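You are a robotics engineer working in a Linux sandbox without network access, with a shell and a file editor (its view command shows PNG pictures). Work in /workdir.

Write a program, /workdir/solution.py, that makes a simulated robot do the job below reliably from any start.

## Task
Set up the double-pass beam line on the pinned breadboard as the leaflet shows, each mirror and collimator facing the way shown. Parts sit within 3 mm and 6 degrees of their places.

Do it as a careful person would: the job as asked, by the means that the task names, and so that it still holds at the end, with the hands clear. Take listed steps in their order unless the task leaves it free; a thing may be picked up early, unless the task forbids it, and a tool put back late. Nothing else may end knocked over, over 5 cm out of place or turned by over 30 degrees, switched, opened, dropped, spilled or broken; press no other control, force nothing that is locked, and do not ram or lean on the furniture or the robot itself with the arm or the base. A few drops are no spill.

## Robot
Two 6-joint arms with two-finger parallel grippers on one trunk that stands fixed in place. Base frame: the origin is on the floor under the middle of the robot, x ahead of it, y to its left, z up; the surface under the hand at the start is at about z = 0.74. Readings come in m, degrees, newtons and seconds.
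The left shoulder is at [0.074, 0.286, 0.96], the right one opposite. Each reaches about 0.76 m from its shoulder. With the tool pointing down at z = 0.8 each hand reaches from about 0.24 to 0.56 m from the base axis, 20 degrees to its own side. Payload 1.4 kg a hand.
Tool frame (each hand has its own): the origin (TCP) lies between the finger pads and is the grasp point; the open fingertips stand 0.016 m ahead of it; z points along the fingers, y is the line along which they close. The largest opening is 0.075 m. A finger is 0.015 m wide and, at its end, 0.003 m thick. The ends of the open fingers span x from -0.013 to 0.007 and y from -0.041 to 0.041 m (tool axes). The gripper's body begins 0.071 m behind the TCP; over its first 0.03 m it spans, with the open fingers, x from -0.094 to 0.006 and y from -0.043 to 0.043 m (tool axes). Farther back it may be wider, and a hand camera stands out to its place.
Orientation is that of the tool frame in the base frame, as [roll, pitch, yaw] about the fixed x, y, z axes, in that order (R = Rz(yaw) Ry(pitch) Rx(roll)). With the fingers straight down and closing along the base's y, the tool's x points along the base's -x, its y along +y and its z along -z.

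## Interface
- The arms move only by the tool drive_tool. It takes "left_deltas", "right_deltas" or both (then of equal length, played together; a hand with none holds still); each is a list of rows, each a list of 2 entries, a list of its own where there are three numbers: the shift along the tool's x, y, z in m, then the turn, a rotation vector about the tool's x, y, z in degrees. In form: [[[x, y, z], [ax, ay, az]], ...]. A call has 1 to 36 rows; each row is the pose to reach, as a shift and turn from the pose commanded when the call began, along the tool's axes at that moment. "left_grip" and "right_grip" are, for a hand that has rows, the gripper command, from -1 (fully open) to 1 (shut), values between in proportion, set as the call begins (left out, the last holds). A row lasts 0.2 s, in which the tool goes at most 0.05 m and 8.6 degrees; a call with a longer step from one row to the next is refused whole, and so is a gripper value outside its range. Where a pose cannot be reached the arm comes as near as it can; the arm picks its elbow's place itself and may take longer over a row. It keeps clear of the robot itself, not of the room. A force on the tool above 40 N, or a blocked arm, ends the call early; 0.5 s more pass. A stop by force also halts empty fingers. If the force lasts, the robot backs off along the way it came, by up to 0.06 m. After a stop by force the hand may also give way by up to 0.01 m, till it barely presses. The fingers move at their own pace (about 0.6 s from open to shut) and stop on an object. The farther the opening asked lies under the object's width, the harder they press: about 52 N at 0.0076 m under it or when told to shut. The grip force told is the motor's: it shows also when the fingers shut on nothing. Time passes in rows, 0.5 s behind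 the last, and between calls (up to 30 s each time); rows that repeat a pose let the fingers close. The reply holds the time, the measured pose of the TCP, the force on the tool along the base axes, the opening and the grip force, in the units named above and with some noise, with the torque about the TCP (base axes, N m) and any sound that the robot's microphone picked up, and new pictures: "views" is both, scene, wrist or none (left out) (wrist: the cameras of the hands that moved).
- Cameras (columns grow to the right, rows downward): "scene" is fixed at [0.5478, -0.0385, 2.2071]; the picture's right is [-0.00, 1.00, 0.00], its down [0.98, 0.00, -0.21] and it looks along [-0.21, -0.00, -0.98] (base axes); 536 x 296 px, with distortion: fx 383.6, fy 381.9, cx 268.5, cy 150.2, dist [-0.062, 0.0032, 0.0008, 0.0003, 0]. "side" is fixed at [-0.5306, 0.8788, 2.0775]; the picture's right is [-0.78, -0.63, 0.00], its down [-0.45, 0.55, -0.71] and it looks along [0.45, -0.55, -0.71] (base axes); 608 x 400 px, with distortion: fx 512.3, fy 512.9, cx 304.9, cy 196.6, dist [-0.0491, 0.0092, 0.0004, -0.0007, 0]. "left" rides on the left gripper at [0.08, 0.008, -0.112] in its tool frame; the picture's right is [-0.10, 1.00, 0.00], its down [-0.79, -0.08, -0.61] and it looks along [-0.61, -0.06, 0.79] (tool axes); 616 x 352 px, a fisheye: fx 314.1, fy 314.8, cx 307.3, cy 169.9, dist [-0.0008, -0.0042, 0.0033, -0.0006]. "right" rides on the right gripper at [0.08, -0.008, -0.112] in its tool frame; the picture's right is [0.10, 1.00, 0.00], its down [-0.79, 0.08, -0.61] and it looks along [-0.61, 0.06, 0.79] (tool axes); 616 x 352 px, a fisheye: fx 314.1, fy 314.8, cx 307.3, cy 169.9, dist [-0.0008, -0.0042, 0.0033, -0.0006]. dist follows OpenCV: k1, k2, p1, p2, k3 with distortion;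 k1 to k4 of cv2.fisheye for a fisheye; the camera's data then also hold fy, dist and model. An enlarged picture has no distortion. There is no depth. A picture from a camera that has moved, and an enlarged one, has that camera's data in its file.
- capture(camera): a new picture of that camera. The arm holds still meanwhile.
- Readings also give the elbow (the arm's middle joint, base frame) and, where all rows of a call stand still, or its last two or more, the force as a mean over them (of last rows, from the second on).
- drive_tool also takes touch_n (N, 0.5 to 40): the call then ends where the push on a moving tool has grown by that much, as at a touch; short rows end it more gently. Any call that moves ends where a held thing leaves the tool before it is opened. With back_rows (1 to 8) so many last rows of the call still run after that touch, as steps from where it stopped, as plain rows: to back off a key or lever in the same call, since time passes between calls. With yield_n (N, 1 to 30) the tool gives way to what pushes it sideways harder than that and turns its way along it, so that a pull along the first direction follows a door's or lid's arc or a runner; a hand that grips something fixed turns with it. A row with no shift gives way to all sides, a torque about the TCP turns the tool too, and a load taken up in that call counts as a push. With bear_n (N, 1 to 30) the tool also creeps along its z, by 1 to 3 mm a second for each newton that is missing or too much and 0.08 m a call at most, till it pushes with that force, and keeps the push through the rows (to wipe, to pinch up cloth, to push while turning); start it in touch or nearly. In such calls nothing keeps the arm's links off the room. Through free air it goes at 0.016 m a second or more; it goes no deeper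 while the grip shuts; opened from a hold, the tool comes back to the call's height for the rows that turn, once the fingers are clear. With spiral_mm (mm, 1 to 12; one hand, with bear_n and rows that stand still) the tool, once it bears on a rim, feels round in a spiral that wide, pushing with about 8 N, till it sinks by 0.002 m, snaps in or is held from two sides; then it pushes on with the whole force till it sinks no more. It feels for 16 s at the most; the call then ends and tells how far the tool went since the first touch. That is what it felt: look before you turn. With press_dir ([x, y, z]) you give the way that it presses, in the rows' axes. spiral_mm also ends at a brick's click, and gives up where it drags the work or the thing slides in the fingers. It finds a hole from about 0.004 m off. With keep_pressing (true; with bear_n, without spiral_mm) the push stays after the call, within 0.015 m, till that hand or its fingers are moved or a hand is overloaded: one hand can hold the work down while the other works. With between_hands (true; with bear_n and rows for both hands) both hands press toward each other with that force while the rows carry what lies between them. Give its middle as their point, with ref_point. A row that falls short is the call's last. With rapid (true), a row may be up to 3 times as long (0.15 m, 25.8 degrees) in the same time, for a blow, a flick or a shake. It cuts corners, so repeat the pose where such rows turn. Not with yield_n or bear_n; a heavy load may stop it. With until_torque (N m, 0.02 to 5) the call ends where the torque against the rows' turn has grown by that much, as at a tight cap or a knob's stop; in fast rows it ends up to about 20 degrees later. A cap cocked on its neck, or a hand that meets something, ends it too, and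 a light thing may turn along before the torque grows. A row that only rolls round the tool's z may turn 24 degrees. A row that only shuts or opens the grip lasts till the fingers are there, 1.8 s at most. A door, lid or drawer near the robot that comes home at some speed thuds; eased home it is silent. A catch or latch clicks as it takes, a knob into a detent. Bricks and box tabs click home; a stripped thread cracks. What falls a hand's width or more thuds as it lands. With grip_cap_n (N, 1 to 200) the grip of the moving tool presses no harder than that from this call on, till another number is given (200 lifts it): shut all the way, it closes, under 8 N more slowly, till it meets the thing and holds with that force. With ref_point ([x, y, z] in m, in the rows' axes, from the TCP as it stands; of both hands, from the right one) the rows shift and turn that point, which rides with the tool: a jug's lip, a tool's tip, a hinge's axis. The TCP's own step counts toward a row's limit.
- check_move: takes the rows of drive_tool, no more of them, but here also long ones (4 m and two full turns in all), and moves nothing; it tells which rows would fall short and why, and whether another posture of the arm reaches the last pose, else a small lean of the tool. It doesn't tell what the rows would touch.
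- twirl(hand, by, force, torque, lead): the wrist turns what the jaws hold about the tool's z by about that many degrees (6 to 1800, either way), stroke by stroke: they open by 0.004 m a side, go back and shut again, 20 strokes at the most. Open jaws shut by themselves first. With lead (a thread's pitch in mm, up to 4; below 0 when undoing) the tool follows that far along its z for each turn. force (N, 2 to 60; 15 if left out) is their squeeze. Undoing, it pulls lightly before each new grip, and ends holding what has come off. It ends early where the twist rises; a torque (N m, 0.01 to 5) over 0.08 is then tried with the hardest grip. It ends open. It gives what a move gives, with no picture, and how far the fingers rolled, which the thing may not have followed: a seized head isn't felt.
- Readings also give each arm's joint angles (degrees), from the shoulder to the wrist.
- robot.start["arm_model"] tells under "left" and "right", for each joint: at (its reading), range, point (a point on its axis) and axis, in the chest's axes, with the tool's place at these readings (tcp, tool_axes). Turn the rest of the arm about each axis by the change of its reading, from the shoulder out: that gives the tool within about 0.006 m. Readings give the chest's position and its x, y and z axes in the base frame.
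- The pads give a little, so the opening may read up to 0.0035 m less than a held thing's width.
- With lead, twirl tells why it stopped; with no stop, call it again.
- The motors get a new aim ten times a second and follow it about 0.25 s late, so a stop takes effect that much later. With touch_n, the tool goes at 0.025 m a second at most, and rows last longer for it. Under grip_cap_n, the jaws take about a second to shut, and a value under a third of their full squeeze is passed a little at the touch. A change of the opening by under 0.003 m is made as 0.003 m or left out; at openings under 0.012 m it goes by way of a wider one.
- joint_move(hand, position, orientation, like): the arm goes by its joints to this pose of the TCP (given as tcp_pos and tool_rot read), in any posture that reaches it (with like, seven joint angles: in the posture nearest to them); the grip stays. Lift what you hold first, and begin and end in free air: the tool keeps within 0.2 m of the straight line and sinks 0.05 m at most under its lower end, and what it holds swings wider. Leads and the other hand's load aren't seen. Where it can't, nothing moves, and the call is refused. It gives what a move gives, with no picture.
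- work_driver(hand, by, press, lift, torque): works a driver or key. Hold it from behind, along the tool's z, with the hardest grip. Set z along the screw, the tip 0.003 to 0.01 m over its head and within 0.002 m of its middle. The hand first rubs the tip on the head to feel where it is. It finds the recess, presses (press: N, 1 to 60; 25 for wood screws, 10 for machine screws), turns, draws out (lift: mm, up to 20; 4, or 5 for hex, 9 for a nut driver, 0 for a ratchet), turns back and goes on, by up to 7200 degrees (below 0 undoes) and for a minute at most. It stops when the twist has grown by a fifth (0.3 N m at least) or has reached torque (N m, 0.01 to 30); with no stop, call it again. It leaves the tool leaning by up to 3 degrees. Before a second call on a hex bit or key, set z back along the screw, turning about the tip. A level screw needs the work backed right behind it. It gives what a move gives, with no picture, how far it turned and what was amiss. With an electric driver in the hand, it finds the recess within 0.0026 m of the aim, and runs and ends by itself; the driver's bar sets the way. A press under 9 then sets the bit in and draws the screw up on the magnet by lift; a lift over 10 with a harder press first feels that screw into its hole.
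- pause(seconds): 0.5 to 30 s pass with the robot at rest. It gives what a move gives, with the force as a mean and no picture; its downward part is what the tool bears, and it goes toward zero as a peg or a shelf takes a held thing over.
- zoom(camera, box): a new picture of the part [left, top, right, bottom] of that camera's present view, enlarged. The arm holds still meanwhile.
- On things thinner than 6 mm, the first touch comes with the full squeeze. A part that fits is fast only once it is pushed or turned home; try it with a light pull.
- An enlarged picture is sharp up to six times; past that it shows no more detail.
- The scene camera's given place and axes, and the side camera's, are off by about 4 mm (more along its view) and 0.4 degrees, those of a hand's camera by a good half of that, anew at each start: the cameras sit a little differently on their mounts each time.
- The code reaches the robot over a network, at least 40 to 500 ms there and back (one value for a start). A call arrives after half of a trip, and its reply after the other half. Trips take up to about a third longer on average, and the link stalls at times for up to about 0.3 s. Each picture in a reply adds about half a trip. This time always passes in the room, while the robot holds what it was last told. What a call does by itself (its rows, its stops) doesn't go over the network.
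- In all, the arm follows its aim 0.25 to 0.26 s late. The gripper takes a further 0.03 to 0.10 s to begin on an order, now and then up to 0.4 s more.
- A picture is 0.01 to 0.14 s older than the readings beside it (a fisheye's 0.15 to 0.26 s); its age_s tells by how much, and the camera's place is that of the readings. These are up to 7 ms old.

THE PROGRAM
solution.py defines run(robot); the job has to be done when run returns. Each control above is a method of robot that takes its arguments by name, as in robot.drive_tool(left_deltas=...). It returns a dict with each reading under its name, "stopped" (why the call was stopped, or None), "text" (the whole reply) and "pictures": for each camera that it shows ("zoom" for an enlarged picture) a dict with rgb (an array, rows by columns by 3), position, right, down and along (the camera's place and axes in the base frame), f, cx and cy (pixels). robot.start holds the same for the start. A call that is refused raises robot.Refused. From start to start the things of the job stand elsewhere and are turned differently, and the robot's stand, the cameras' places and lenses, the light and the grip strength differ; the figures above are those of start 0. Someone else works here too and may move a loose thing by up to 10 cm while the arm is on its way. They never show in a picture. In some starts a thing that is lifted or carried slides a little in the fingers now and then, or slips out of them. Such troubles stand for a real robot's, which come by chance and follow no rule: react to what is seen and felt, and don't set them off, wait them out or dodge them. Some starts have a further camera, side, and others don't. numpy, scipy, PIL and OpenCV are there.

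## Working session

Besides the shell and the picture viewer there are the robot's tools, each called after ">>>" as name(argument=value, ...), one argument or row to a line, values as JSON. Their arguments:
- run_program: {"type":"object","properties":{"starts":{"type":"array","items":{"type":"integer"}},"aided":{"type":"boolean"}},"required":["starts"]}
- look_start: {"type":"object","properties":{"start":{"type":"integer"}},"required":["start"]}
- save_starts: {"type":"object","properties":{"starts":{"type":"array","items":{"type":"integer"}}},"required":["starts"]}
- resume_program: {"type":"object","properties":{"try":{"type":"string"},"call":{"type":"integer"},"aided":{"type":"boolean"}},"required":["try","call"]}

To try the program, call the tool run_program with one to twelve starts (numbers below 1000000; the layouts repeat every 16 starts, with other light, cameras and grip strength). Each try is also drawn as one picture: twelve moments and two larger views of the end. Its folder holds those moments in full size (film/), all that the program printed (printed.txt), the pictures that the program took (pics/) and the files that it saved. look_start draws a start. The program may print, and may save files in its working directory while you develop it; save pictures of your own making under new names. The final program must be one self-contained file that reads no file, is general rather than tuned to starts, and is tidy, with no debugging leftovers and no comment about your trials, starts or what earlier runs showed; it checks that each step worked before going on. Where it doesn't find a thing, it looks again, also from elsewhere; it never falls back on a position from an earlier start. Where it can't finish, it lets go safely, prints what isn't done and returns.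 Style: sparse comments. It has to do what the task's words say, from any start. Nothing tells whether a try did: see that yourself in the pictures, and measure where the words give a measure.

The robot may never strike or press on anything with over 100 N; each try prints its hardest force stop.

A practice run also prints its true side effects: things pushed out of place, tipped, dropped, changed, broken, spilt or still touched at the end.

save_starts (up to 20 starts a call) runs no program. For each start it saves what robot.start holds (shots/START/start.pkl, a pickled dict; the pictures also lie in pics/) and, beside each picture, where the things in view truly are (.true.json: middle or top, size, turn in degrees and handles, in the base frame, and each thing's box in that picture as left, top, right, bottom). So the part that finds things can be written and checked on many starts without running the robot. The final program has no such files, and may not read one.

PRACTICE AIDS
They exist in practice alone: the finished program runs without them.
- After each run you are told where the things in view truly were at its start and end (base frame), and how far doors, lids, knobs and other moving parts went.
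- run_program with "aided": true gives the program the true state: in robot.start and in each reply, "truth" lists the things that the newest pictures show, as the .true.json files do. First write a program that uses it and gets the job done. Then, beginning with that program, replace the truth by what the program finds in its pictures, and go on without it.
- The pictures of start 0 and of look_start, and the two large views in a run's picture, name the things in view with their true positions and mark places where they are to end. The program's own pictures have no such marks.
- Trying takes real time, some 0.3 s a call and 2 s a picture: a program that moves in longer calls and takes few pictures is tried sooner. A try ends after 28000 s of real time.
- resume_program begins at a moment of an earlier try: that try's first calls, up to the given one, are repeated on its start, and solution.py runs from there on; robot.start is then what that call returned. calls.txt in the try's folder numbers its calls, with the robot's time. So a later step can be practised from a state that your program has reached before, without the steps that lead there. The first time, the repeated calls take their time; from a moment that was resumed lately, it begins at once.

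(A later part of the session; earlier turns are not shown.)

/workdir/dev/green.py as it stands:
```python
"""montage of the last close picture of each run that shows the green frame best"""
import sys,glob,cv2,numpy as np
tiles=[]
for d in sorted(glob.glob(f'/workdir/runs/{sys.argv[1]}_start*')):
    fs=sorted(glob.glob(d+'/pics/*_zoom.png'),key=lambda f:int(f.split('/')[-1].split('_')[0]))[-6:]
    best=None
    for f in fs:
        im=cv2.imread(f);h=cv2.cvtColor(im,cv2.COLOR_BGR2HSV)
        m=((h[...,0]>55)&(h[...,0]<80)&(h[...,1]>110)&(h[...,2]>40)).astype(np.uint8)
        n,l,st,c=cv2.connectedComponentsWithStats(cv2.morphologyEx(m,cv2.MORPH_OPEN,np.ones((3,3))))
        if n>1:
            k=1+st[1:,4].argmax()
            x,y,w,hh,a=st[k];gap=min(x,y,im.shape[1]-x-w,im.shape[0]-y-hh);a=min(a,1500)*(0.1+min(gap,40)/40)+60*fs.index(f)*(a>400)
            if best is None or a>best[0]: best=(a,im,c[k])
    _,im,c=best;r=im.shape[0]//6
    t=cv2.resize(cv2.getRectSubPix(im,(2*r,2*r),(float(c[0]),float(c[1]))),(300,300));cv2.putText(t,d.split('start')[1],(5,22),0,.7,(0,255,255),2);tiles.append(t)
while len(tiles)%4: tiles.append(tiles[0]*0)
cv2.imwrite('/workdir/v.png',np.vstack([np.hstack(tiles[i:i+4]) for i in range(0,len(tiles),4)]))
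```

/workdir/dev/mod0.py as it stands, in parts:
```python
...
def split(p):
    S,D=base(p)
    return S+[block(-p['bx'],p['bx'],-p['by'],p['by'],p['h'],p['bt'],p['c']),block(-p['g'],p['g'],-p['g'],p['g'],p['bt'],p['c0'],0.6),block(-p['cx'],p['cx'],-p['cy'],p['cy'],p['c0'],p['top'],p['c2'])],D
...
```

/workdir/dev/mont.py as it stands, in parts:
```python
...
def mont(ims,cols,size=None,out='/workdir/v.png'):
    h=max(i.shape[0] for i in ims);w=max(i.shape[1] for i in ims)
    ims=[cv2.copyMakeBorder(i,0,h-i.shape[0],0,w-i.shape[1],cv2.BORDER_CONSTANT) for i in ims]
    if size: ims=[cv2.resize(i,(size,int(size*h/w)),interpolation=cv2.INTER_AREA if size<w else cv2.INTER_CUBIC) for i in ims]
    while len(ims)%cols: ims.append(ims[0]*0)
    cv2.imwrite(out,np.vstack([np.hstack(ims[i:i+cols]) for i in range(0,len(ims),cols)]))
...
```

View /workdir/v.png

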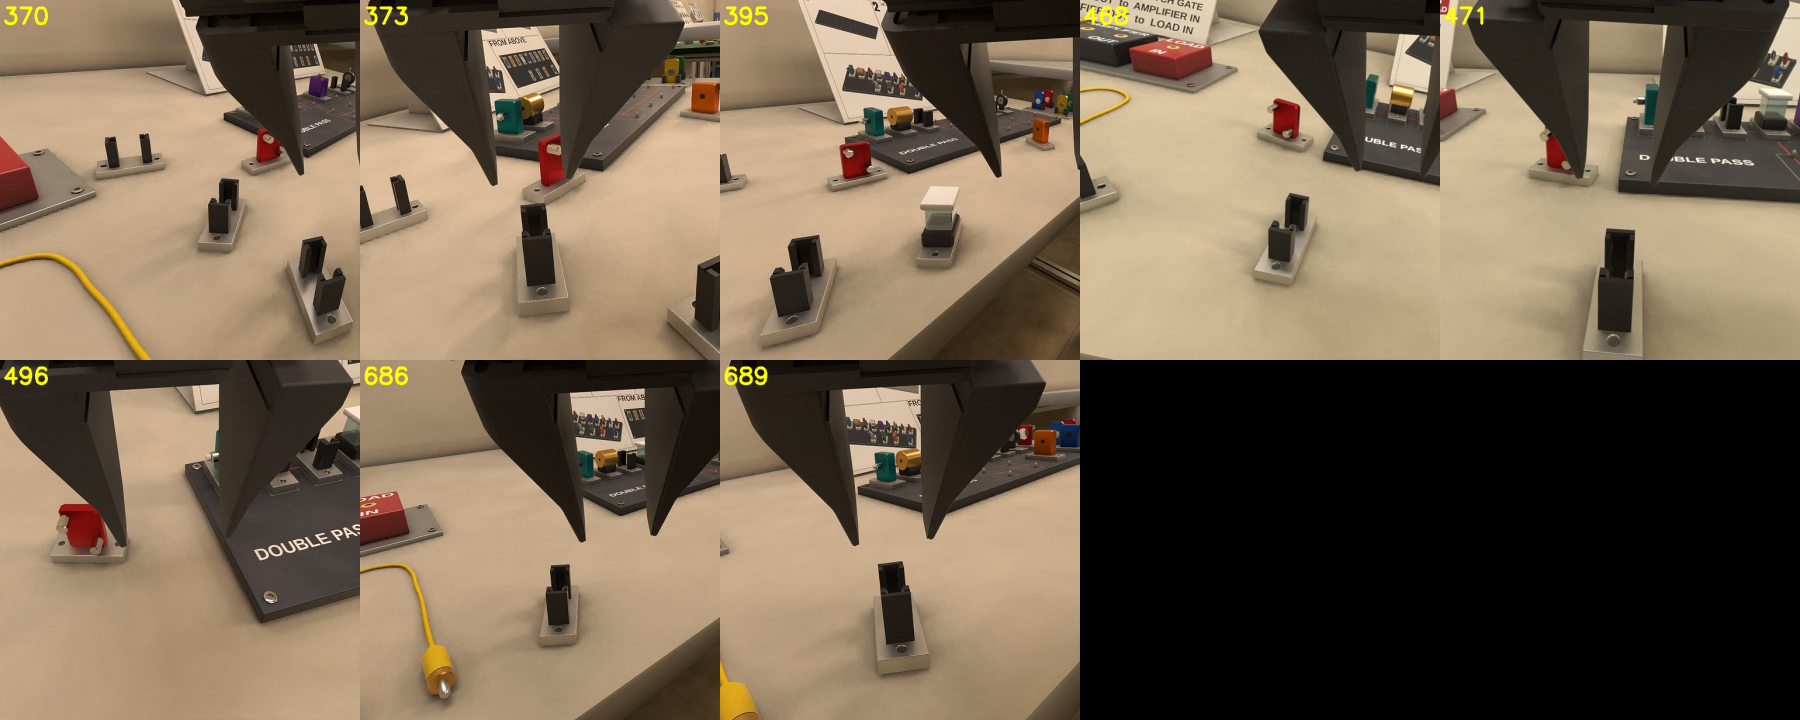

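```bash
cd /workdir; python3 - <<'E'
import glob,json,cv2,numpy as np,sys
sys.path.insert(0,'dev');from mont import mont
ims=[];L=[]
for f in sorted(glob.glob('runs/034_start137/pics/*_zoom.json')):
    c=json.load(open(f));n=int(f.split('/')[-1][:3])
    if not 490<=n<=660: continue
    im=cv2.imread(f[:-4]+'png');h=cv2.cvtColor(im,cv2.COLOR_BGR2HSV)
    if c['position'][2]>1.5: L.append(n);continue
    im=np.ascontiguousarray(im[::-1,::-1]);cv2.putText(im,str(n),(5,40),0,1.3,(0,255,255),3);ims.append(im)
print(len(ims),L);mont(ims[:24],6,300)
E
```

```text
24 [499, 500, 501, 502, 503, 504, 505, 506, 507, 508, 509, 510, 511, 512, 541, 542, 543, 544, 545, 546, 547, 548, 549, 550, 551, 552, 553, 554, 555, 556, 557, 558, 559, 560, 561, 562, 563, 564, 565, 566, 567, 568, 569, 570, 571, 572, 573, 574, 575, 576, 577, 578, 579, 580, 581, 582, 583, 584, 585, 586, 587, 588, 589]
```

View /workdir/v.png

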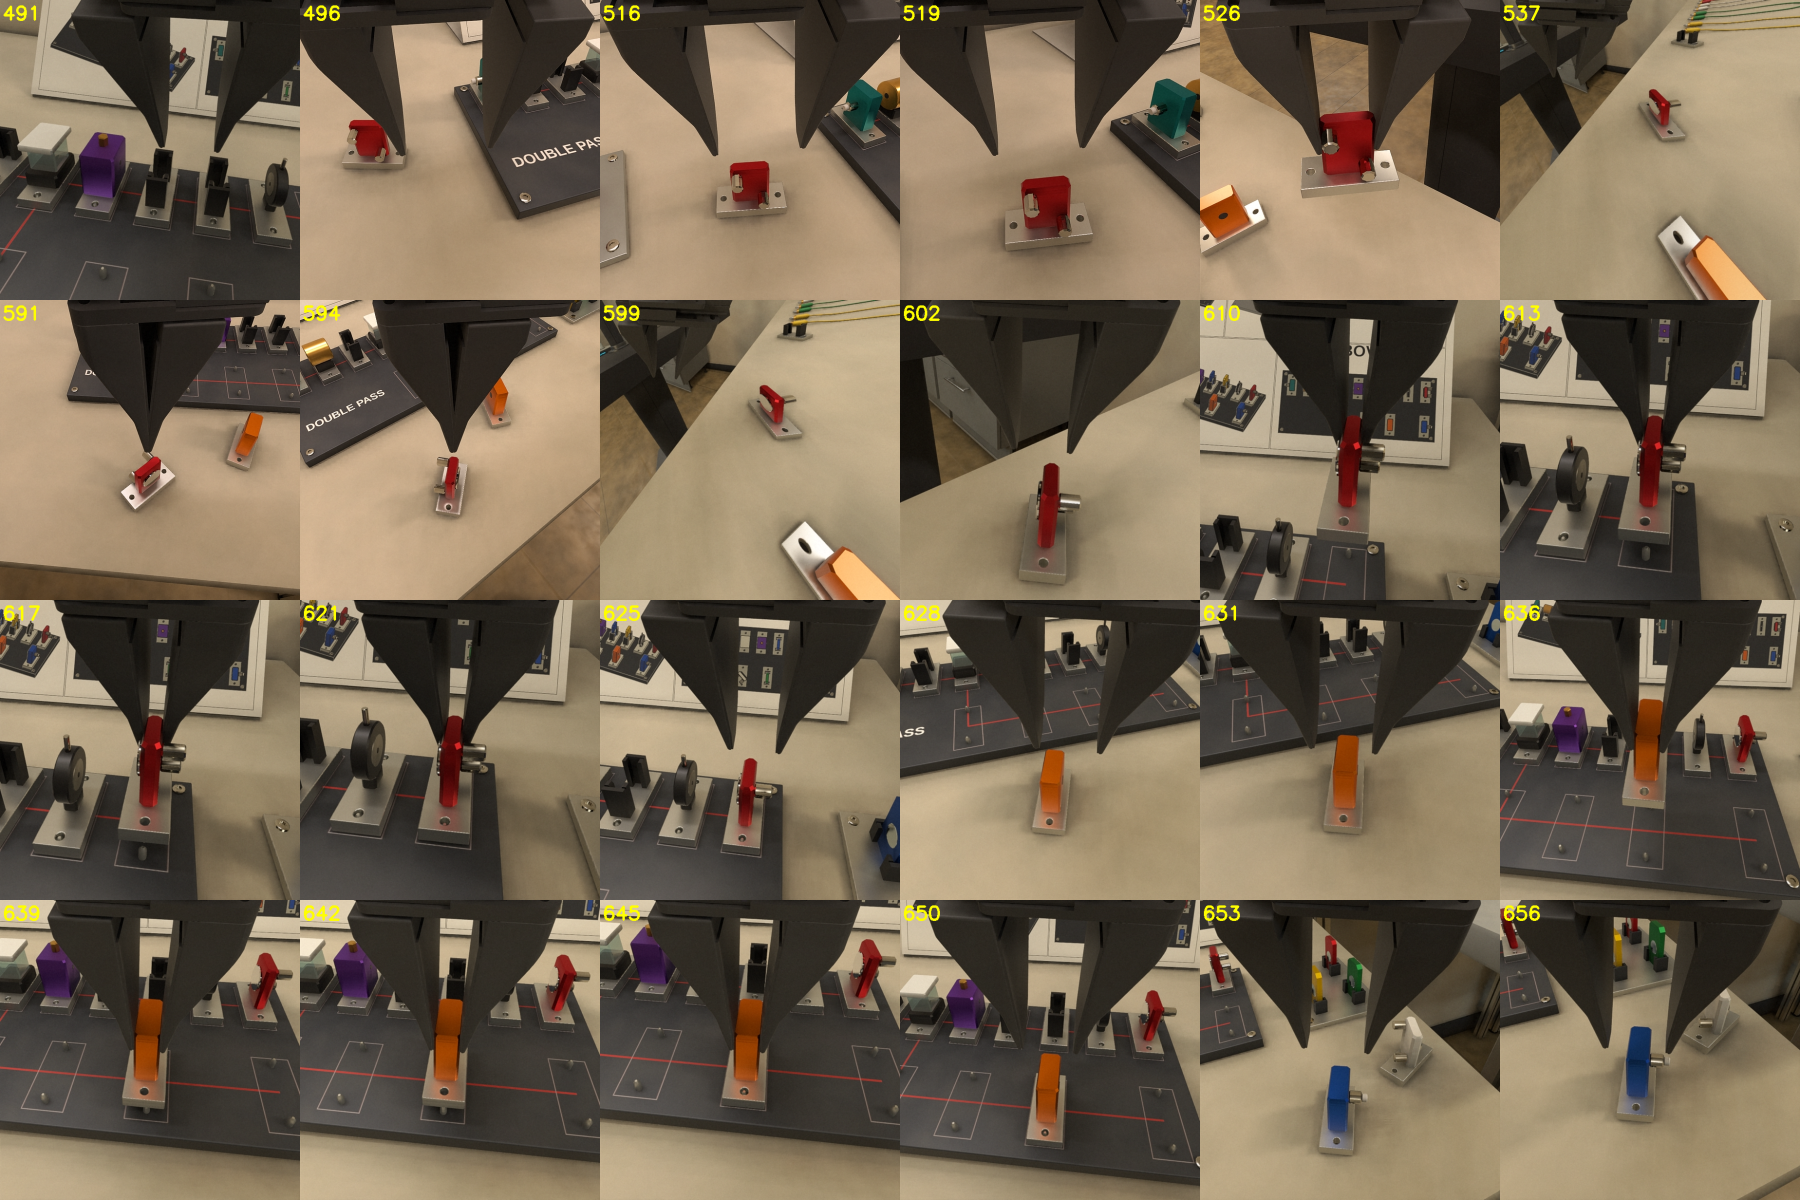

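```bash
cd /workdir; cmp solution.py dev/solution_run034.py && echo final in place
```

```text
final in place
```

>>> run_program(
  starts=[147,148,149,150,151,152,153,154,155,156,157,158],
)

```text
start 147: the program ran to its end; ended at 1356 s after 607 calls; force stops 0; side effects: none; picture: runs/036_start147/film.png
truly, at the start (base frame, m): input collimator middle [0.578, 0.104, 0.763], turned -88.0 degrees; isolator middle [0.296, -0.358, 0.762], turned 41.0 degrees; splitter block middle [0.236, -0.145, 0.762], turned 149.0 degrees; modulator middle [0.313, -0.178, 0.766], turned 106.0 degrees; iris mount middle [0.254, 0.004, 0.767], turned 126.0 degrees; end mirror middle [0.476, 0.129, 0.763], turned 75.0 degrees; folding mirror middle [0.257, -0.427, 0.763], turned 74.0 degrees; shutter block middle [0.311, 0.173, 0.763], turned 178.0 degrees; output collimator middle [0.291, -0.275, 0.763], turned -143.0 degrees; slotted holder middle [0.559, -0.217, 0.757], turned 175.0 degrees; slotted holder middle [0.478, 0.205, 0.757], turned -112.0 degrees; slotted holder middle [0.331, 0.076, 0.757], turned -101.0 degrees; slotted holder middle [0.371, 0.168, 0.757], turned -4.0 degrees; half-wave plate middle [0.489, -0.424, 0.77], turned -90.0 degrees; framed lens middle [0.489, -0.376, 0.77], turned -90.0 degrees; quarter-wave plate middle [0.417, -0.376, 0.77], turned -90.0 degrees
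truly, at the end (base frame, m): input collimator middle [0.501, 0.062, 0.775], turned -90.0 degrees; isolator middle [0.501, 0.016, 0.774], turned 90.0 degrees; splitter block middle [0.501, -0.068, 0.774], turned 90.0 degrees; modulator middle [0.501, -0.11, 0.778], turned 90.0 degrees; iris mount middle [0.501, -0.236, 0.779], turned 90.0 degrees; end mirror middle [0.501, -0.28, 0.775], turned -90.0 degrees; folding mirror middle [0.415, -0.064, 0.775], turned -90.0 degrees; shutter block middle [0.415, -0.194, 0.775], turned 90.0 degrees; output collimator middle [0.415, -0.282, 0.775], turned 90.0 degrees; slotted holder middle [0.501, -0.194, 0.769], turned 90.0 degrees; slotted holder middle [0.501, -0.026, 0.769], turned -90.0 degrees; slotted holder middle [0.501, -0.152, 0.769], turned -90.0 degrees; slotted holder middle [0.415, -0.131, 0.769], turned -90.0 degrees; half-wave plate middle [0.501, -0.027, 0.784], turned -90.0 degrees; framed lens middle [0.501, -0.152, 0.784], turned -90.0 degrees; quarter-wave plate middle [0.501, -0.194, 0.784], turned -90.0 degrees

start 148: the program ran to its end; ended at 1753 s after 779 calls; force stops 0; side effects: none; picture: runs/036_start148/film.png
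truly, at the start (base frame, m): input collimator middle [0.36, 0.251, 0.763], turned -177.0 degrees; isolator middle [0.292, -0.12, 0.762], turned 152.0 degrees; splitter block middle [0.39, 0.172, 0.762], turned -126.0 degrees; modulator middle [0.623, -0.367, 0.766], turned 179.0 degrees; iris mount middle [0.363, -0.169, 0.767], turned 13.0 degrees; end mirror middle [0.32, 0.078, 0.763], turned -104.0 degrees; folding mirror middle [0.296, -0.262, 0.763], turned 49.0 degrees; shutter block middle [0.545, 0.271, 0.763], turned -19.0 degrees; output collimator middle [0.296, -0.374, 0.763], turned -63.0 degrees; slotted holder middle [0.477, 0.268, 0.757], turned -124.0 degrees; slotted holder middle [0.295, 0.282, 0.757], turned 98.0 degrees; slotted holder middle [0.693, 0.166, 0.757], turned 136.0 degrees; slotted holder middle [0.348, -0.021, 0.757], turned -128.0 degrees; half-wave plate middle [0.539, -0.374, 0.77], turned -90.0 degrees; framed lens middle [0.539, -0.326, 0.77], turned -90.0 degrees; quarter-wave plate middle [0.467, -0.326, 0.77], turned -90.0 degrees
truly, at the end (base frame, m): input collimator middle [0.551, 0.112, 0.775], turned -90.0 degrees; isolator middle [0.551, 0.066, 0.774], turned -90.0 degrees; splitter block middle [0.551, -0.018, 0.774], turned -90.0 degrees; modulator middle [0.551, -0.06, 0.778], turned -90.0 degrees; iris mount middle [0.551, -0.186, 0.779], turned -90.0 degrees; end mirror middle [0.551, -0.23, 0.775], turned -90.0 degrees; folding mirror middle [0.465, -0.014, 0.775], turned -90.0 degrees; shutter block middle [0.465, -0.144, 0.775], turned -90.0 degrees; output collimator middle [0.465, -0.232, 0.775], turned 90.0 degrees; slotted holder middle [0.551, 0.024, 0.769], turned -90.0 degrees; slotted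 holder middle [0.551, -0.144, 0.769], turned 90.0 degrees; slotted holder middle [0.465, -0.081, 0.769], turned 90.0 degrees; slotted holder middle [0.551, -0.102, 0.769], turned -90.0 degrees; half-wave plate middle [0.552, 0.024, 0.784], turned -90.0 degrees; framed lens middle [0.551, -0.102, 0.784], turned -90.0 degrees; quarter-wave plate middle [0.551, -0.144, 0.784], turned -90.0 degrees
the output collimator is not where it was seen

start 149: the program ran to its end; ended at 1757 s after 752 calls; force stops 0; side effects: none; picture: runs/036_start149/film.png
truly, at the start (base frame, m): input collimator middle [0.643, 0.183, 0.763], turned 134.0 degrees; isolator middle [0.377, -0.109, 0.762], turned 100.0 degrees; splitter block middle [0.327, 0.025, 0.762], turned -112.0 degrees; modulator middle [0.327, -0.26, 0.766], turned 127.0 degrees; iris mount middle [0.585, 0.245, 0.767], turned 93.0 degrees; end mirror middle [0.471, 0.204, 0.763], turned 105.0 degrees; folding mirror middle [0.434, -0.333, 0.763], turned -36.0 degrees; shutter block middle [0.396, 0.21, 0.763], turned -27.0 degrees; output collimator middle [0.406, -0.172, 0.763], turned 120.0 degrees; slotted holder middle [0.558, 0.183, 0.757], turned 89.0 degrees; slotted holder middle [0.751, 0.181, 0.757], turned 60.0 degrees; slotted holder middle [0.39, 0.298, 0.757], turned 88.0 degrees; slotted holder middle [0.412, -0.021, 0.757], turned -137.0 degrees; half-wave plate middle [0.589, -0.374, 0.77], turned -90.0 degrees; framed lens middle [0.589, -0.326, 0.77], turned -90.0 degrees; quarter-wave plate middle [0.517, -0.326, 0.77], turned -90.0 degrees
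truly, at the end (base frame, m): input collimator middle [0.601, 0.112, 0.775], turned -90.0 degrees; isolator middle [0.601, 0.066, 0.774], turned 90.0 degrees; splitter block middle [0.601, -0.018, 0.774], turned -90.0 degrees; modulator middle [0.601, -0.06, 0.778], turned 90.0 degrees; iris mount middle [0.601, -0.186, 0.779], turned -90.0 degrees; end mirror middle [0.601, -0.23, 0.775], turned -90.0 degrees; folding mirror middle [0.515, -0.014, 0.775], turned -90.0 degrees; shutter block middle [0.515, -0.144, 0.775], turned -90.0 degrees; output collimator middle [0.515, -0.232, 0.775], turned 90.0 degrees; slotted holder middle [0.601, 0.024, 0.769], turned 90.0 degrees; slotted holder middle [0.601, -0.102, 0.769], turned 90.0 degrees; slotted holder middle [0.515, -0.081, 0.769], turned 90.0 degrees; slotted holder middle [0.601, -0.144, 0.769], turned 90.0 degrees; half-wave plate middle [0.601, 0.024, 0.784], turned -90.0 degrees; framed lens middle [0.601, -0.102, 0.784], turned -90.0 degrees; quarter-wave plate middle [0.601, -0.144, 0.784], turned -90.0 degrees

start 150: the program ran to its end; ended at 2018 s after 934 calls; force stops 0; side effects: none; picture: runs/036_start150/film.png
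truly, at the start (base frame, m): input collimator middle [0.468, -0.06, 0.763], turned -131.0 degrees; isolator middle [0.727, 0.093, 0.762], turned 106.0 degrees; splitter block middle [0.388, -0.1, 0.762], turned -108.0 degrees; modulator middle [0.396, -0.279, 0.766], turned -36.0 degrees; iris mount middle [0.406, 0.078, 0.767], turned 79.0 degrees; end mirror middle [0.496, 0.187, 0.763], turned -175.0 degrees; folding mirror middle [0.482, -0.375, 0.763], turned -132.0 degrees; shutter block middle [0.572, 0.195, 0.763], turned 110.0 degrees; output collimator middle [0.477, -0.148, 0.763], turned -129.0 degrees; slotted holder middle [0.473, 0.05, 0.757], turned -158.0 degrees; slotted holder middle [0.461, 0.274, 0.757], turned -116.0 degrees; slotted holder middle [0.666, 0.173, 0.757], turned -104.0 degrees; slotted holder middle [0.393, -0.186, 0.757], turned 93.0 degrees; half-wave plate middle [0.639, -0.374, 0.77], turned -90.0 degrees; framed lens middle [0.639, -0.326, 0.77], turned -90.0 degrees; quarter-wave plate middle [0.567, -0.326, 0.77], turned -90.0 degrees
truly, at the end (base frame, m): input collimator middle [0.651, 0.112, 0.775], turned -90.0 degrees; isolator middle [0.651, 0.066, 0.774], turned 91.0 degrees; splitter block middle [0.651, -0.018, 0.774], turned -90.0 degrees; modulator middle [0.651, -0.06, 0.778], turned -90.0 degrees; iris mount middle [0.651, -0.186, 0.779], turned 90.0 degrees; end mirror middle [0.651, -0.23, 0.775], turned -90.0 degrees; folding mirror middle [0.565, -0.014, 0.775], turned -90.0 degrees; shutter block middle [0.565, -0.144, 0.775], turned 90.0 degrees; output collimator middle [0.565, -0.232, 0.775], turned 90.0 degrees; slotted holder middle [0.651, -0.102, 0.769], turned 90.0 degrees; slotted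 holder middle [0.565, -0.081, 0.769], turned 90.0 degrees; slotted holder middle [0.651, 0.024, 0.769], turned -90.0 degrees; slotted holder middle [0.651, -0.144, 0.769], turned 90.0 degrees; half-wave plate middle [0.65, 0.024, 0.784], turned -90.0 degrees; framed lens middle [0.651, -0.102, 0.784], turned -90.0 degrees; quarter-wave plate middle [0.651, -0.144, 0.784], turned -89.0 degrees
the left arm was stopped: stopped in row 11 (left hand): the held thing left the tool; the commanded pose is now the measured one
the left arm was stopped: stopped in row 11 (left hand): the held thing left the tool; the commanded pose is now the measured one
the end mirror has shifted too much in the fingers

start 151: the program ran to its end; ended at 1467 s after 673 calls; force stops 0; side effects: none; picture: runs/036_start151/film.png
truly, at the start (base frame, m): input collimator middle [0.486, 0.159, 0.763], turned -172.0 degrees; isolator middle [0.266, -0.239, 0.762], turned -114.0 degrees; splitter block middle [0.401, 0.23, 0.762], turned 118.0 degrees; modulator middle [0.584, -0.324, 0.766], turned -148.0 degrees; iris mount middle [0.271, 0.034, 0.767], turned 38.0 degrees; end mirror middle [0.381, 0.143, 0.763], turned 63.0 degrees; folding mirror middle [0.246, -0.413, 0.763], turned -160.0 degrees; shutter block middle [0.229, 0.166, 0.763], turned -13.0 degrees; output collimator middle [0.316, -0.152, 0.763], turned -30.0 degrees; slotted holder middle [0.286, -0.037, 0.757], turned 82.0 degrees; slotted holder middle [0.325, 0.258, 0.757], turned 49.0 degrees; slotted holder middle [0.556, 0.223, 0.757], turned -137.0 degrees; slotted holder middle [0.289, -0.315, 0.757], turned 42.0 degrees; half-wave plate middle [0.489, -0.424, 0.77], turned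 -90.0 degrees; framed lens middle [0.489, -0.376, 0.77], turned -90.0 degrees; quarter-wave plate middle [0.417, -0.376, 0.77], turned -90.0 degrees
truly, at the end (base frame, m): input collimator middle [0.501, 0.062, 0.775], turned -90.0 degrees; isolator middle [0.501, 0.016, 0.774], turned -90.0 degrees; splitter block middle [0.501, -0.068, 0.774], turned 90.0 degrees; modulator middle [0.501, -0.11, 0.778], turned -90.0 degrees; iris mount middle [0.501, -0.236, 0.779], turned -90.0 degrees; end mirror middle [0.501, -0.28, 0.775], turned -91.0 degrees; folding mirror middle [0.415, -0.064, 0.775], turned -90.0 degrees; shutter block middle [0.415, -0.194, 0.775], turned 90.0 degrees; output collimator middle [0.415, -0.282, 0.775], turned 90.0 degrees; slotted holder middle [0.501, -0.152, 0.769], turned 90.0 degrees; slotted holder middle [0.501, -0.026, 0.769], turned 90.0 degrees; slotted holder middle [0.415, -0.131, 0.769], turned 90.0 degrees; slotted holder middle [0.501, -0.194, 0.769], turned 90.0 degrees; half-wave plate middle [0.501, -0.026, 0.784], turned -90.0 degrees; framed lens middle [0.501, -0.152, 0.784], turned -90.0 degrees; quarter-wave plate middle [0.501, -0.194, 0.784], turned -90.0 degrees
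the holder is not where it was seen

start 152: the program ran to its end; ended at 1853 s after 742 calls; force stops 0; side effects: none; picture: runs/036_start152/film.png
truly, at the start (base frame, m): input collimator middle [0.518, 0.397, 0.763], turned 83.0 degrees; isolator middle [0.439, 0.04, 0.762], turned -175.0 degrees; splitter block middle [0.326, 0.149, 0.762], turned -39.0 degrees; modulator middle [0.431, 0.19, 0.766], turned 63.0 degrees; iris mount middle [0.36, -0.086, 0.767], turned 162.0 degrees; end mirror middle [0.376, 0.33, 0.763], turned 90.0 degrees; folding mirror middle [0.657, -0.193, 0.763], turned -145.0 degrees; shutter block middle [0.357, 0.059, 0.763], turned 71.0 degrees; output collimator middle [0.678, -0.096, 0.763], turned -23.0 degrees; slotted holder middle [0.618, 0.311, 0.757], turned -84.0 degrees; slotted holder middle [0.504, 0.318, 0.757], turned -168.0 degrees; slotted holder middle [0.648, 0.38, 0.757], turned 46.0 degrees; slotted holder middle [0.444, 0.269, 0.757], turned 89.0 degrees; half-wave plate middle [0.589, -0.274, 0.77], turned -90.0 degrees; framed lens middle [0.589, -0.226, 0.77], turned -90.0 degrees; quarter-wave plate middle [0.517, -0.226, 0.77], turned -90.0 degrees
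truly, at the end (base frame, m): input collimator middle [0.601, 0.212, 0.775], turned -90.0 degrees; isolator middle [0.601, 0.166, 0.774], turned -90.0 degrees; splitter block middle [0.601, 0.082, 0.774], turned -90.0 degrees; modulator middle [0.601, 0.04, 0.778], turned 90.0 degrees; iris mount middle [0.601, -0.086, 0.779], turned 90.0 degrees; end mirror middle [0.601, -0.13, 0.775], turned -90.0 degrees; folding mirror middle [0.515, 0.086, 0.775], turned -89.0 degrees; shutter block middle [0.515, -0.044, 0.775], turned 90.0 degrees; output collimator middle [0.515, -0.132, 0.775], turned 90.0 degrees; slotted holder middle [0.601, -0.002, 0.769], turned -90.0 degrees; slotted holder middle [0.601, 0.124, 0.769], turned -90.0 degrees; slotted holder middle [0.515, 0.019, 0.769], turned -90.0 degrees; slotted holder middle [0.601, -0.044, 0.769], turned 90.0 degrees; half-wave plate middle [0.601, 0.124, 0.784], turned -90.0 degrees; framed lens middle [0.6, -0.002, 0.784], turned -90.0 degrees; quarter-wave plate middle [0.601, -0.044, 0.784], turned -90.0 degrees

start 153: the program ran to its end; ended at 1613 s after 680 calls; force stops 0; side effects: none; picture: runs/036_start153/film.png
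truly, at the start (base frame, m): input collimator middle [0.765, 0.21, 0.763], turned 162.0 degrees; isolator middle [0.377, 0.077, 0.762], turned 84.0 degrees; splitter block middle [0.341, 0.196, 0.762], turned 39.0 degrees; modulator middle [0.681, -0.37, 0.766], turned 16.0 degrees; iris mount middle [0.38, -0.14, 0.767], turned -64.0 degrees; end mirror middle [0.499, 0.183, 0.763], turned 169.0 degrees; folding mirror middle [0.407, -0.373, 0.763], turned -156.0 degrees; shutter block middle [0.424, -0.08, 0.763], turned 69.0 degrees; output collimator middle [0.373, -0.296, 0.763], turned 62.0 degrees; slotted holder middle [0.456, 0.278, 0.757], turned 37.0 degrees; slotted holder middle [0.362, 0.282, 0.757], turned -123.0 degrees; slotted holder middle [0.586, 0.286, 0.757], turned -23.0 degrees; slotted holder middle [0.383, -0.225, 0.757], turned 140.0 degrees; half-wave plate middle [0.589, -0.374, 0.77], turned -90.0 degrees; framed lens middle [0.589, -0.326, 0.77], turned -90.0 degrees; quarter-wave plate middle [0.517, -0.326, 0.77], turned -90.0 degrees
truly, at the end (base frame, m): input collimator middle [0.601, 0.112, 0.775], turned -90.0 degrees; isolator middle [0.601, 0.066, 0.774], turned 89.0 degrees; splitter block middle [0.601, -0.018, 0.774], turned 90.0 degrees; modulator middle [0.601, -0.06, 0.778], turned 90.0 degrees; iris mount middle [0.601, -0.186, 0.779], turned -90.0 degrees; end mirror middle [0.601, -0.23, 0.775], turned -90.0 degrees; folding mirror middle [0.515, -0.014, 0.775], turned -90.0 degrees; shutter block middle [0.515, -0.144, 0.775], turned 90.0 degrees; output collimator middle [0.515, -0.232, 0.775], turned 90.0 degrees; slotted holder middle [0.601, 0.024, 0.769], turned 90.0 degrees; slotted holder middle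 [0.515, -0.081, 0.769], turned -90.0 degrees; slotted holder middle [0.601, -0.102, 0.769], turned -90.0 degrees; slotted holder middle [0.601, -0.144, 0.769], turned 90.0 degrees; half-wave plate middle [0.601, 0.024, 0.784], turned -90.0 degrees; framed lens middle [0.601, -0.102, 0.784], turned -90.0 degrees; quarter-wave plate middle [0.601, -0.144, 0.784], turned -90.0 degrees

start 154: the program ran to its end; ended at 1812 s after 908 calls; force stops 0; side effects: none; picture: runs/036_start154/film.png
truly, at the start (base frame, m): input collimator middle [0.245, 0.052, 0.763], turned -92.0 degrees; isolator middle [0.215, -0.268, 0.762], turned 12.0 degrees; splitter block middle [0.293, 0.319, 0.762], turned 129.0 degrees; modulator middle [0.28, -0.033, 0.766], turned -164.0 degrees; iris mount middle [0.199, 0.184, 0.767], turned -101.0 degrees; end mirror middle [0.541, 0.28, 0.763], turned 121.0 degrees; folding mirror middle [0.529, -0.24, 0.763], turned 62.0 degrees; shutter block middle [0.216, 0.374, 0.763], turned 126.0 degrees; output collimator middle [0.263, -0.151, 0.763], turned -134.0 degrees; slotted holder middle [0.265, 0.248, 0.757], turned 70.0 degrees; slotted holder middle [0.376, 0.301, 0.757], turned -62.0 degrees; slotted holder middle [0.466, 0.367, 0.757], turned -134.0 degrees; slotted holder middle [0.536, -0.028, 0.757], turned -55.0 degrees; half-wave plate middle [0.439, -0.274, 0.77], turned -90.0 degrees; framed lens middle [0.439, -0.226, 0.77], turned -90.0 degrees; quarter-wave plate middle [0.367, -0.226, 0.77], turned -90.0 degrees
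truly, at the end (base frame, m): input collimator middle [0.451, 0.212, 0.775], turned -90.0 degrees; isolator middle [0.451, 0.166, 0.774], turned 90.0 degrees; splitter block middle [0.451, 0.082, 0.774], turned 90.0 degrees; modulator middle [0.451, 0.04, 0.778], turned -90.0 degrees; iris mount middle [0.451, -0.086, 0.779], turned 90.0 degrees; end mirror middle [0.451, -0.13, 0.775], turned -90.0 degrees; folding mirror middle [0.365, 0.086, 0.775], turned -90.0 degrees; shutter block middle [0.365, -0.044, 0.775], turned 90.0 degrees; output collimator middle [0.365, -0.132, 0.775], turned 90.0 degrees; slotted holder middle [0.365, 0.019, 0.769], turned 90.0 degrees; slotted holder middle [0.451, 0.124, 0.769], turned -90.0 degrees; slotted holder middle [0.451, -0.002, 0.769], turned -90.0 degrees; slotted holder middle [0.451, -0.044, 0.769], turned -90.0 degrees; half-wave plate middle [0.451, 0.124, 0.784], turned -89.0 degrees; framed lens middle [0.45, -0.002, 0.784], turned -90.0 degrees; quarter-wave plate middle [0.45, -0.044, 0.784], turned -90.0 degrees
the left arm was stopped: stopped in row 7 (left hand): the held thing left the tool; the commanded pose is now the measured one
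the left arm was stopped: stopped in row 8 (left hand): the held thing left the tool; the commanded pose is now the measured one
the right arm was stopped: stopped in row 9 (right hand): the held thing left the tool; the commanded pose is now the measured one
the right arm was stopped: stopped in row 7 (right hand): the held thing left the tool; the commanded pose is now the measured one

start 155: the program ran to its end; ended at 1832 s after 743 calls; force stops 0; side effects: none; picture: runs/036_start155/film.png
truly, at the start (base frame, m): input collimator middle [0.502, 0.361, 0.763], turned -19.0 degrees; isolator middle [0.626, 0.193, 0.762], turned 40.0 degrees; splitter block middle [0.358, 0.287, 0.762], turned 154.0 degrees; modulator middle [0.336, -0.102, 0.766], turned 59.0 degrees; iris mount middle [0.308, 0.179, 0.767], turned 3.0 degrees; end mirror middle [0.414, 0.383, 0.763], turned 22.0 degrees; folding mirror middle [0.308, -0.027, 0.763], turned -59.0 degrees; shutter block middle [0.336, 0.364, 0.763], turned -124.0 degrees; output collimator middle [0.368, 0.081, 0.763], turned 75.0 degrees; slotted holder middle [0.338, 0.445, 0.757], turned 164.0 degrees; slotted holder middle [0.382, 0.146, 0.757], turned -63.0 degrees; slotted holder middle [0.536, 0.421, 0.757], turned -89.0 degrees; slotted holder middle [0.368, 0.212, 0.757], turned 94.0 degrees; half-wave plate middle [0.539, -0.224, 0.77], turned -90.0 degrees; framed lens middle [0.539, -0.176, 0.77], turned -90.0 degrees; quarter-wave plate middle [0.467, -0.176, 0.77], turned -90.0 degrees
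truly, at the end (base frame, m): input collimator middle [0.551, 0.262, 0.775], turned -90.0 degrees; isolator middle [0.551, 0.216, 0.774], turned 90.0 degrees; splitter block middle [0.551, 0.132, 0.774], turned 90.0 degrees; modulator middle [0.551, 0.09, 0.778], turned 90.0 degrees; iris mount middle [0.551, -0.036, 0.779], turned -90.0 degrees; end mirror middle [0.551, -0.08, 0.775], turned -90.0 degrees; folding mirror middle [0.465, 0.136, 0.775], turned -90.0 degrees; shutter block middle [0.465, 0.006, 0.775], turned -90.0 degrees; output collimator middle [0.465, -0.082, 0.775], turned 90.0 degrees; slotted holder middle [0.551, 0.048, 0.769], turned 90.0 degrees; slotted holder middle [0.551, 0.006, 0.769], turned -90.0 degrees; slotted holder middle [0.551, 0.174, 0.769], turned -90.0 degrees; slotted holder middle [0.465, 0.069, 0.769], turned 90.0 degrees; half-wave plate middle [0.551, 0.174, 0.784], turned -91.0 degrees; framed lens middle [0.551, 0.048, 0.784], turned -90.0 degrees; quarter-wave plate middle [0.552, 0.006, 0.784], turned -90.0 degrees
the splitter is not where it was seen

start 156: the program ran to its end; ended at 2412 s after 1007 calls; force stops 0; side effects: none; picture: runs/036_start156/film.png
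truly, at the start (base frame, m): input collimator middle [0.598, 0.168, 0.763], turned -19.0 degrees; isolator middle [0.295, 0.003, 0.762], turned 146.0 degrees; splitter block middle [0.447, 0.282, 0.762], turned -89.0 degrees; modulator middle [0.289, -0.209, 0.766], turned 11.0 degrees; iris mount middle [0.227, 0.143, 0.767], turned 154.0 degrees; end mirror middle [0.324, 0.104, 0.763], turned -94.0 degrees; folding mirror middle [0.245, -0.282, 0.763], turned 105.0 degrees; shutter block middle [0.353, 0.325, 0.763], turned 78.0 degrees; output collimator middle [0.561, -0.315, 0.763], turned 119.0 degrees; slotted holder middle [0.388, 0.187, 0.757], turned -175.0 degrees; slotted holder middle [0.274, 0.262, 0.757], turned -55.0 degrees; slotted holder middle [0.458, 0.2, 0.757], turned -26.0 degrees; slotted holder middle [0.326, -0.297, 0.757], turned -11.0 degrees; half-wave plate middle [0.489, -0.374, 0.77], turned -90.0 degrees; framed lens middle [0.489, -0.326, 0.77], turned -90.0 degrees; quarter-wave plate middle [0.417, -0.326, 0.77], turned -90.0 degrees
truly, at the end (base frame, m): input collimator middle [0.501, 0.112, 0.775], turned -90.0 degrees; isolator middle [0.501, 0.066, 0.774], turned -90.0 degrees; splitter block middle [0.501, -0.018, 0.774], turned -90.0 degrees; modulator middle [0.501, -0.06, 0.778], turned -90.0 degrees; iris mount middle [0.501, -0.186, 0.779], turned 90.0 degrees; end mirror middle [0.501, -0.23, 0.775], turned -90.0 degrees; folding mirror middle [0.415, -0.014, 0.775], turned -90.0 degrees; shutter block middle [0.415, -0.144, 0.775], turned 90.0 degrees; output collimator middle [0.415, -0.232, 0.775], turned 90.0 degrees; slotted holder middle [0.501, -0.144, 0.769], turned 90.0 degrees; slotted holder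 middle [0.415, -0.081, 0.769], turned -90.0 degrees; slotted holder middle [0.501, 0.024, 0.769], turned -90.0 degrees; slotted holder middle [0.501, -0.102, 0.769], turned 90.0 degrees; half-wave plate middle [0.501, 0.024, 0.784], turned -90.0 degrees; framed lens middle [0.501, -0.102, 0.784], turned -89.0 degrees; quarter-wave plate middle [0.501, -0.144, 0.784], turned -90.0 degrees
the right arm was stopped: stopped in row 9 (right hand): the held thing left the tool; the commanded pose is now the measured one
the left arm was stopped: stopped in row 8 (left hand): the held thing left the tool; the commanded pose is now the measured one

start 157: the program ran to its end; ended at 1604 s after 708 calls; force stops 0; side effects: none; picture: runs/036_start157/film.png
truly, at the start (base frame, m): input collimator middle [0.613, 0.007, 0.763], turned -38.0 degrees; isolator middle [0.641, -0.249, 0.762], turned 158.0 degrees; splitter block middle [0.297, 0.023, 0.762], turned 169.0 degrees; modulator middle [0.34, -0.125, 0.766], turned 64.0 degrees; iris mount middle [0.633, -0.105, 0.767], turned 50.0 degrees; end mirror middle [0.457, 0.188, 0.763], turned -69.0 degrees; folding mirror middle [0.336, -0.423, 0.763], turned 92.0 degrees; shutter block middle [0.349, -0.19, 0.763], turned -131.0 degrees; output collimator middle [0.332, -0.267, 0.763], turned 60.0 degrees; slotted holder middle [0.302, 0.133, 0.757], turned 6.0 degrees; slotted holder middle [0.364, 0.235, 0.757], turned 42.0 degrees; slotted holder middle [0.617, 0.129, 0.757], turned -141.0 degrees; slotted holder middle [0.373, -0.021, 0.757], turned -78.0 degrees; half-wave plate middle [0.539, -0.424, 0.77], turned -90.0 degrees; framed lens middle [0.539, -0.376, 0.77], turned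 -90.0 degrees; quarter-wave plate middle [0.467, -0.376, 0.77], turned -90.0 degrees
truly, at the end (base frame, m): input collimator middle [0.551, 0.062, 0.775], turned -90.0 degrees; isolator middle [0.551, 0.016, 0.774], turned 91.0 degrees; splitter block middle [0.551, -0.068, 0.774], turned 90.0 degrees; modulator middle [0.551, -0.11, 0.778], turned 90.0 degrees; iris mount middle [0.551, -0.236, 0.779], turned 90.0 degrees; end mirror middle [0.551, -0.28, 0.775], turned -90.0 degrees; folding mirror middle [0.465, -0.064, 0.775], turned -90.0 degrees; shutter block middle [0.465, -0.194, 0.775], turned -90.0 degrees; output collimator middle [0.465, -0.282, 0.775], turned 91.0 degrees; slotted holder middle [0.551, -0.194, 0.769], turned -90.0 degrees; slotted holder middle [0.551, -0.026, 0.769], turned 90.0 degrees; slotted holder middle [0.465, -0.131, 0.769], turned -90.0 degrees; slotted holder middle [0.551, -0.152, 0.769], turned -90.0 degrees; half-wave plate middle [0.552, -0.026, 0.784], turned -90.0 degrees; framed lens middle [0.551, -0.152, 0.784], turned -90.0 degrees; quarter-wave plate middle [0.55, -0.194, 0.784], turned -90.0 degrees
the holder is not where it was seen

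start 158: the program ran to its end; ended at 1813 s after 747 calls; force stops 0; side effects: none; picture: runs/036_start158/film.png
truly, at the start (base frame, m): input collimator middle [0.248, 0.106, 0.763], turned 36.0 degrees; isolator middle [0.31, -0.316, 0.762], turned 35.0 degrees; splitter block middle [0.309, 0.021, 0.762], turned -132.0 degrees; modulator middle [0.587, -0.208, 0.766], turned -167.0 degrees; iris mount middle [0.576, -0.027, 0.767], turned 123.0 degrees; end mirror middle [0.405, 0.157, 0.763], turned 140.0 degrees; folding mirror middle [0.244, -0.229, 0.763], turned 157.0 degrees; shutter block middle [0.318, -0.146, 0.763], turned -57.0 degrees; output collimator middle [0.623, -0.351, 0.763], turned 2.0 degrees; slotted holder middle [0.222, -0.021, 0.757], turned 171.0 degrees; slotted holder middle [0.325, 0.21, 0.757], turned -97.0 degrees; slotted holder middle [0.54, 0.214, 0.757], turned -77.0 degrees; slotted holder middle [0.246, -0.102, 0.757], turned -13.0 degrees; half-wave plate middle [0.489, -0.424, 0.77], turned -90.0 degrees; framed lens middle [0.489, -0.376, 0.77], turned -90.0 degrees; quarter-wave plate middle [0.417, -0.376, 0.77], turned -90.0 degrees
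truly, at the end (base frame, m): input collimator middle [0.501, 0.062, 0.775], turned -90.0 degrees; isolator middle [0.501, 0.016, 0.774], turned 90.0 degrees; splitter block middle [0.501, -0.068, 0.774], turned 90.0 degrees; modulator middle [0.501, -0.11, 0.778], turned -90.0 degrees; iris mount middle [0.501, -0.236, 0.779], turned 90.0 degrees; end mirror middle [0.501, -0.28, 0.775], turned -90.0 degrees; folding mirror middle [0.415, -0.064, 0.775], turned -90.0 degrees; shutter block middle [0.415, -0.194, 0.775], turned -90.0 degrees; output collimator middle [0.415, -0.282, 0.775], turned 90.0 degrees; slotted holder middle [0.501, -0.152, 0.769], turned 90.0 degrees; slotted holder middle [0.415, -0.131, 0.769], turned -90.0 degrees; slotted holder middle [0.501, -0.026, 0.769], turned -90.0 degrees; slotted holder middle [0.501, -0.194, 0.769], turned -90.0 degrees; half-wave plate middle [0.501, -0.026, 0.784], turned -90.0 degrees; framed lens middle [0.501, -0.152, 0.784], turned -89.0 degrees; quarter-wave plate middle [0.501, -0.194, 0.784], turned -90.0 degrees
the right arm was stopped: stopped in row 11 (right hand): the held thing left the tool; the commanded pose is now the measured one
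```

```bash
cd /workdir; python3 dev/green.py 036; cmp solution.py dev/solution_run034.py && echo final in place; grep -nE "open\(|pickle|import |truth" solution.py; grep -l "not done" runs/03[46]_*/printed.txt; for f in runs/03[46]_*/printed.txt; do echo "$(echo $f | cut -d/ -f2) drops=$(grep -c 'left the tool' $f) moved=$(grep -c 'not where' $f) home=$(grep -c 'go home' $f) other=$(grep -vcE 'left the tool|not where|go home' $f)"; done
```

```text
final in place
6:from collections import namedtuple
7:from contextlib import suppress
8:from copy import copy
9:from functools import cache, cached_property
10:from itertools import product
12:import cv2
13:import numpy as np
14:from scipy.spatial import ConvexHull, KDTree
15:from scipy.spatial.transform import Rotation
034_start135 drops=1 moved=0 home=0 other=0
034_start136 drops=0 moved=0 home=0 other=0
034_start137 drops=0 moved=2 home=0 other=0
034_start138 drops=0 moved=1 home=0 other=0
034_start139 drops=0 moved=0 home=1 other=0
034_start140 drops=0 moved=0 home=0 other=0
034_start141 drops=0 moved=1 home=1 other=0
034_start142 drops=1 moved=0 home=0 other=1
034_start143 drops=0 moved=0 home=0 other=0
034_start144 drops=0 moved=1 home=0 other=0
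034_start145 drops=2 moved=0 home=0 other=0
034_start146 drops=0 moved=1 home=0 other=0
036_start147 drops=0 moved=0 home=0 other=0
036_start148 drops=0 moved=1 home=0 other=0
036_start149 drops=0 moved=0 home=0 other=0
036_start150 drops=2 moved=0 home=0 other=1
036_start151 drops=0 moved=1 home=0 other=0
036_start152 drops=0 moved=0 home=0 other=0
036_start153 drops=0 moved=0 home=0 other=0
036_start154 drops=4 moved=0 home=0 other=0
036_start155 drops=0 moved=1 home=0 other=0
036_start156 drops=2 moved=0 home=0 other=0
036_start157 drops=0 moved=1 home=0 other=0
036_start158 drops=1 moved=0 home=0 other=0
```

View /workdir/v.png

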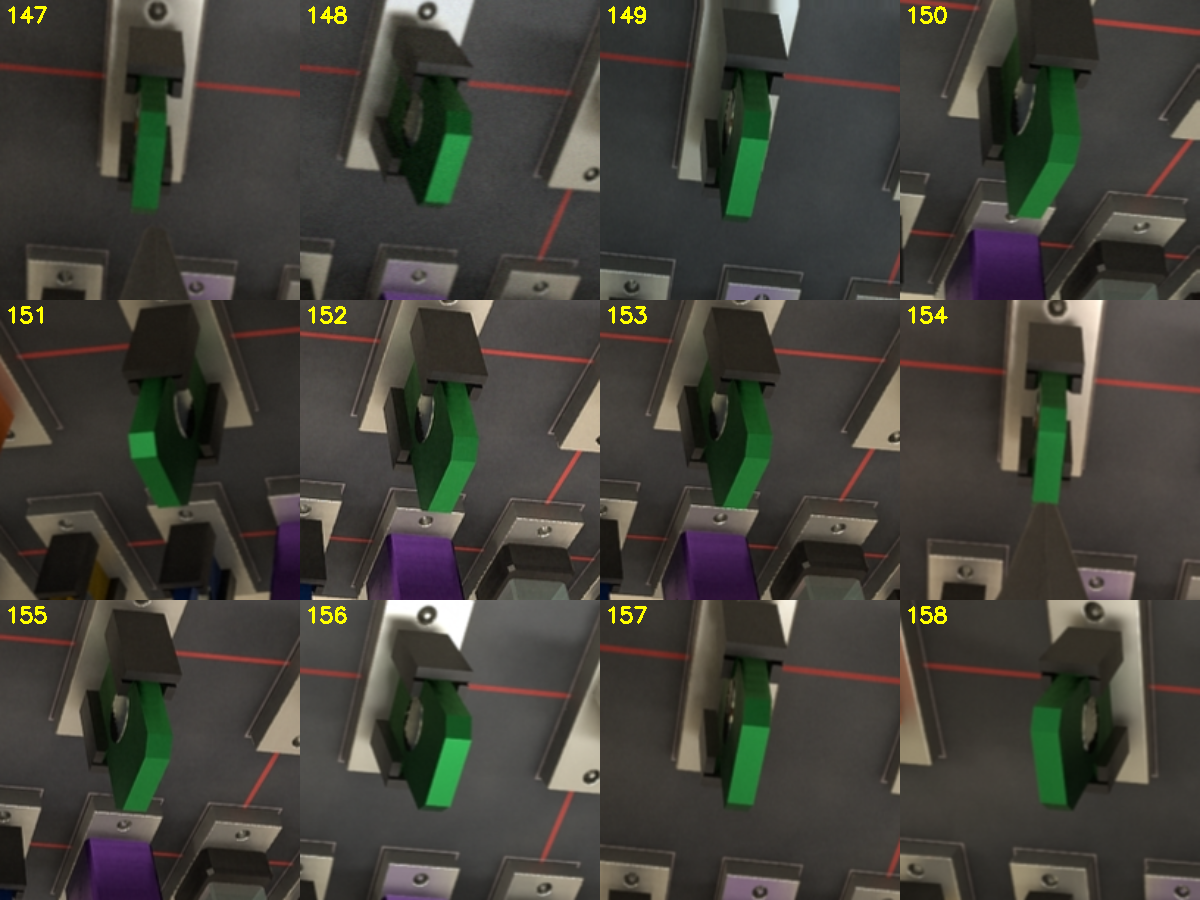

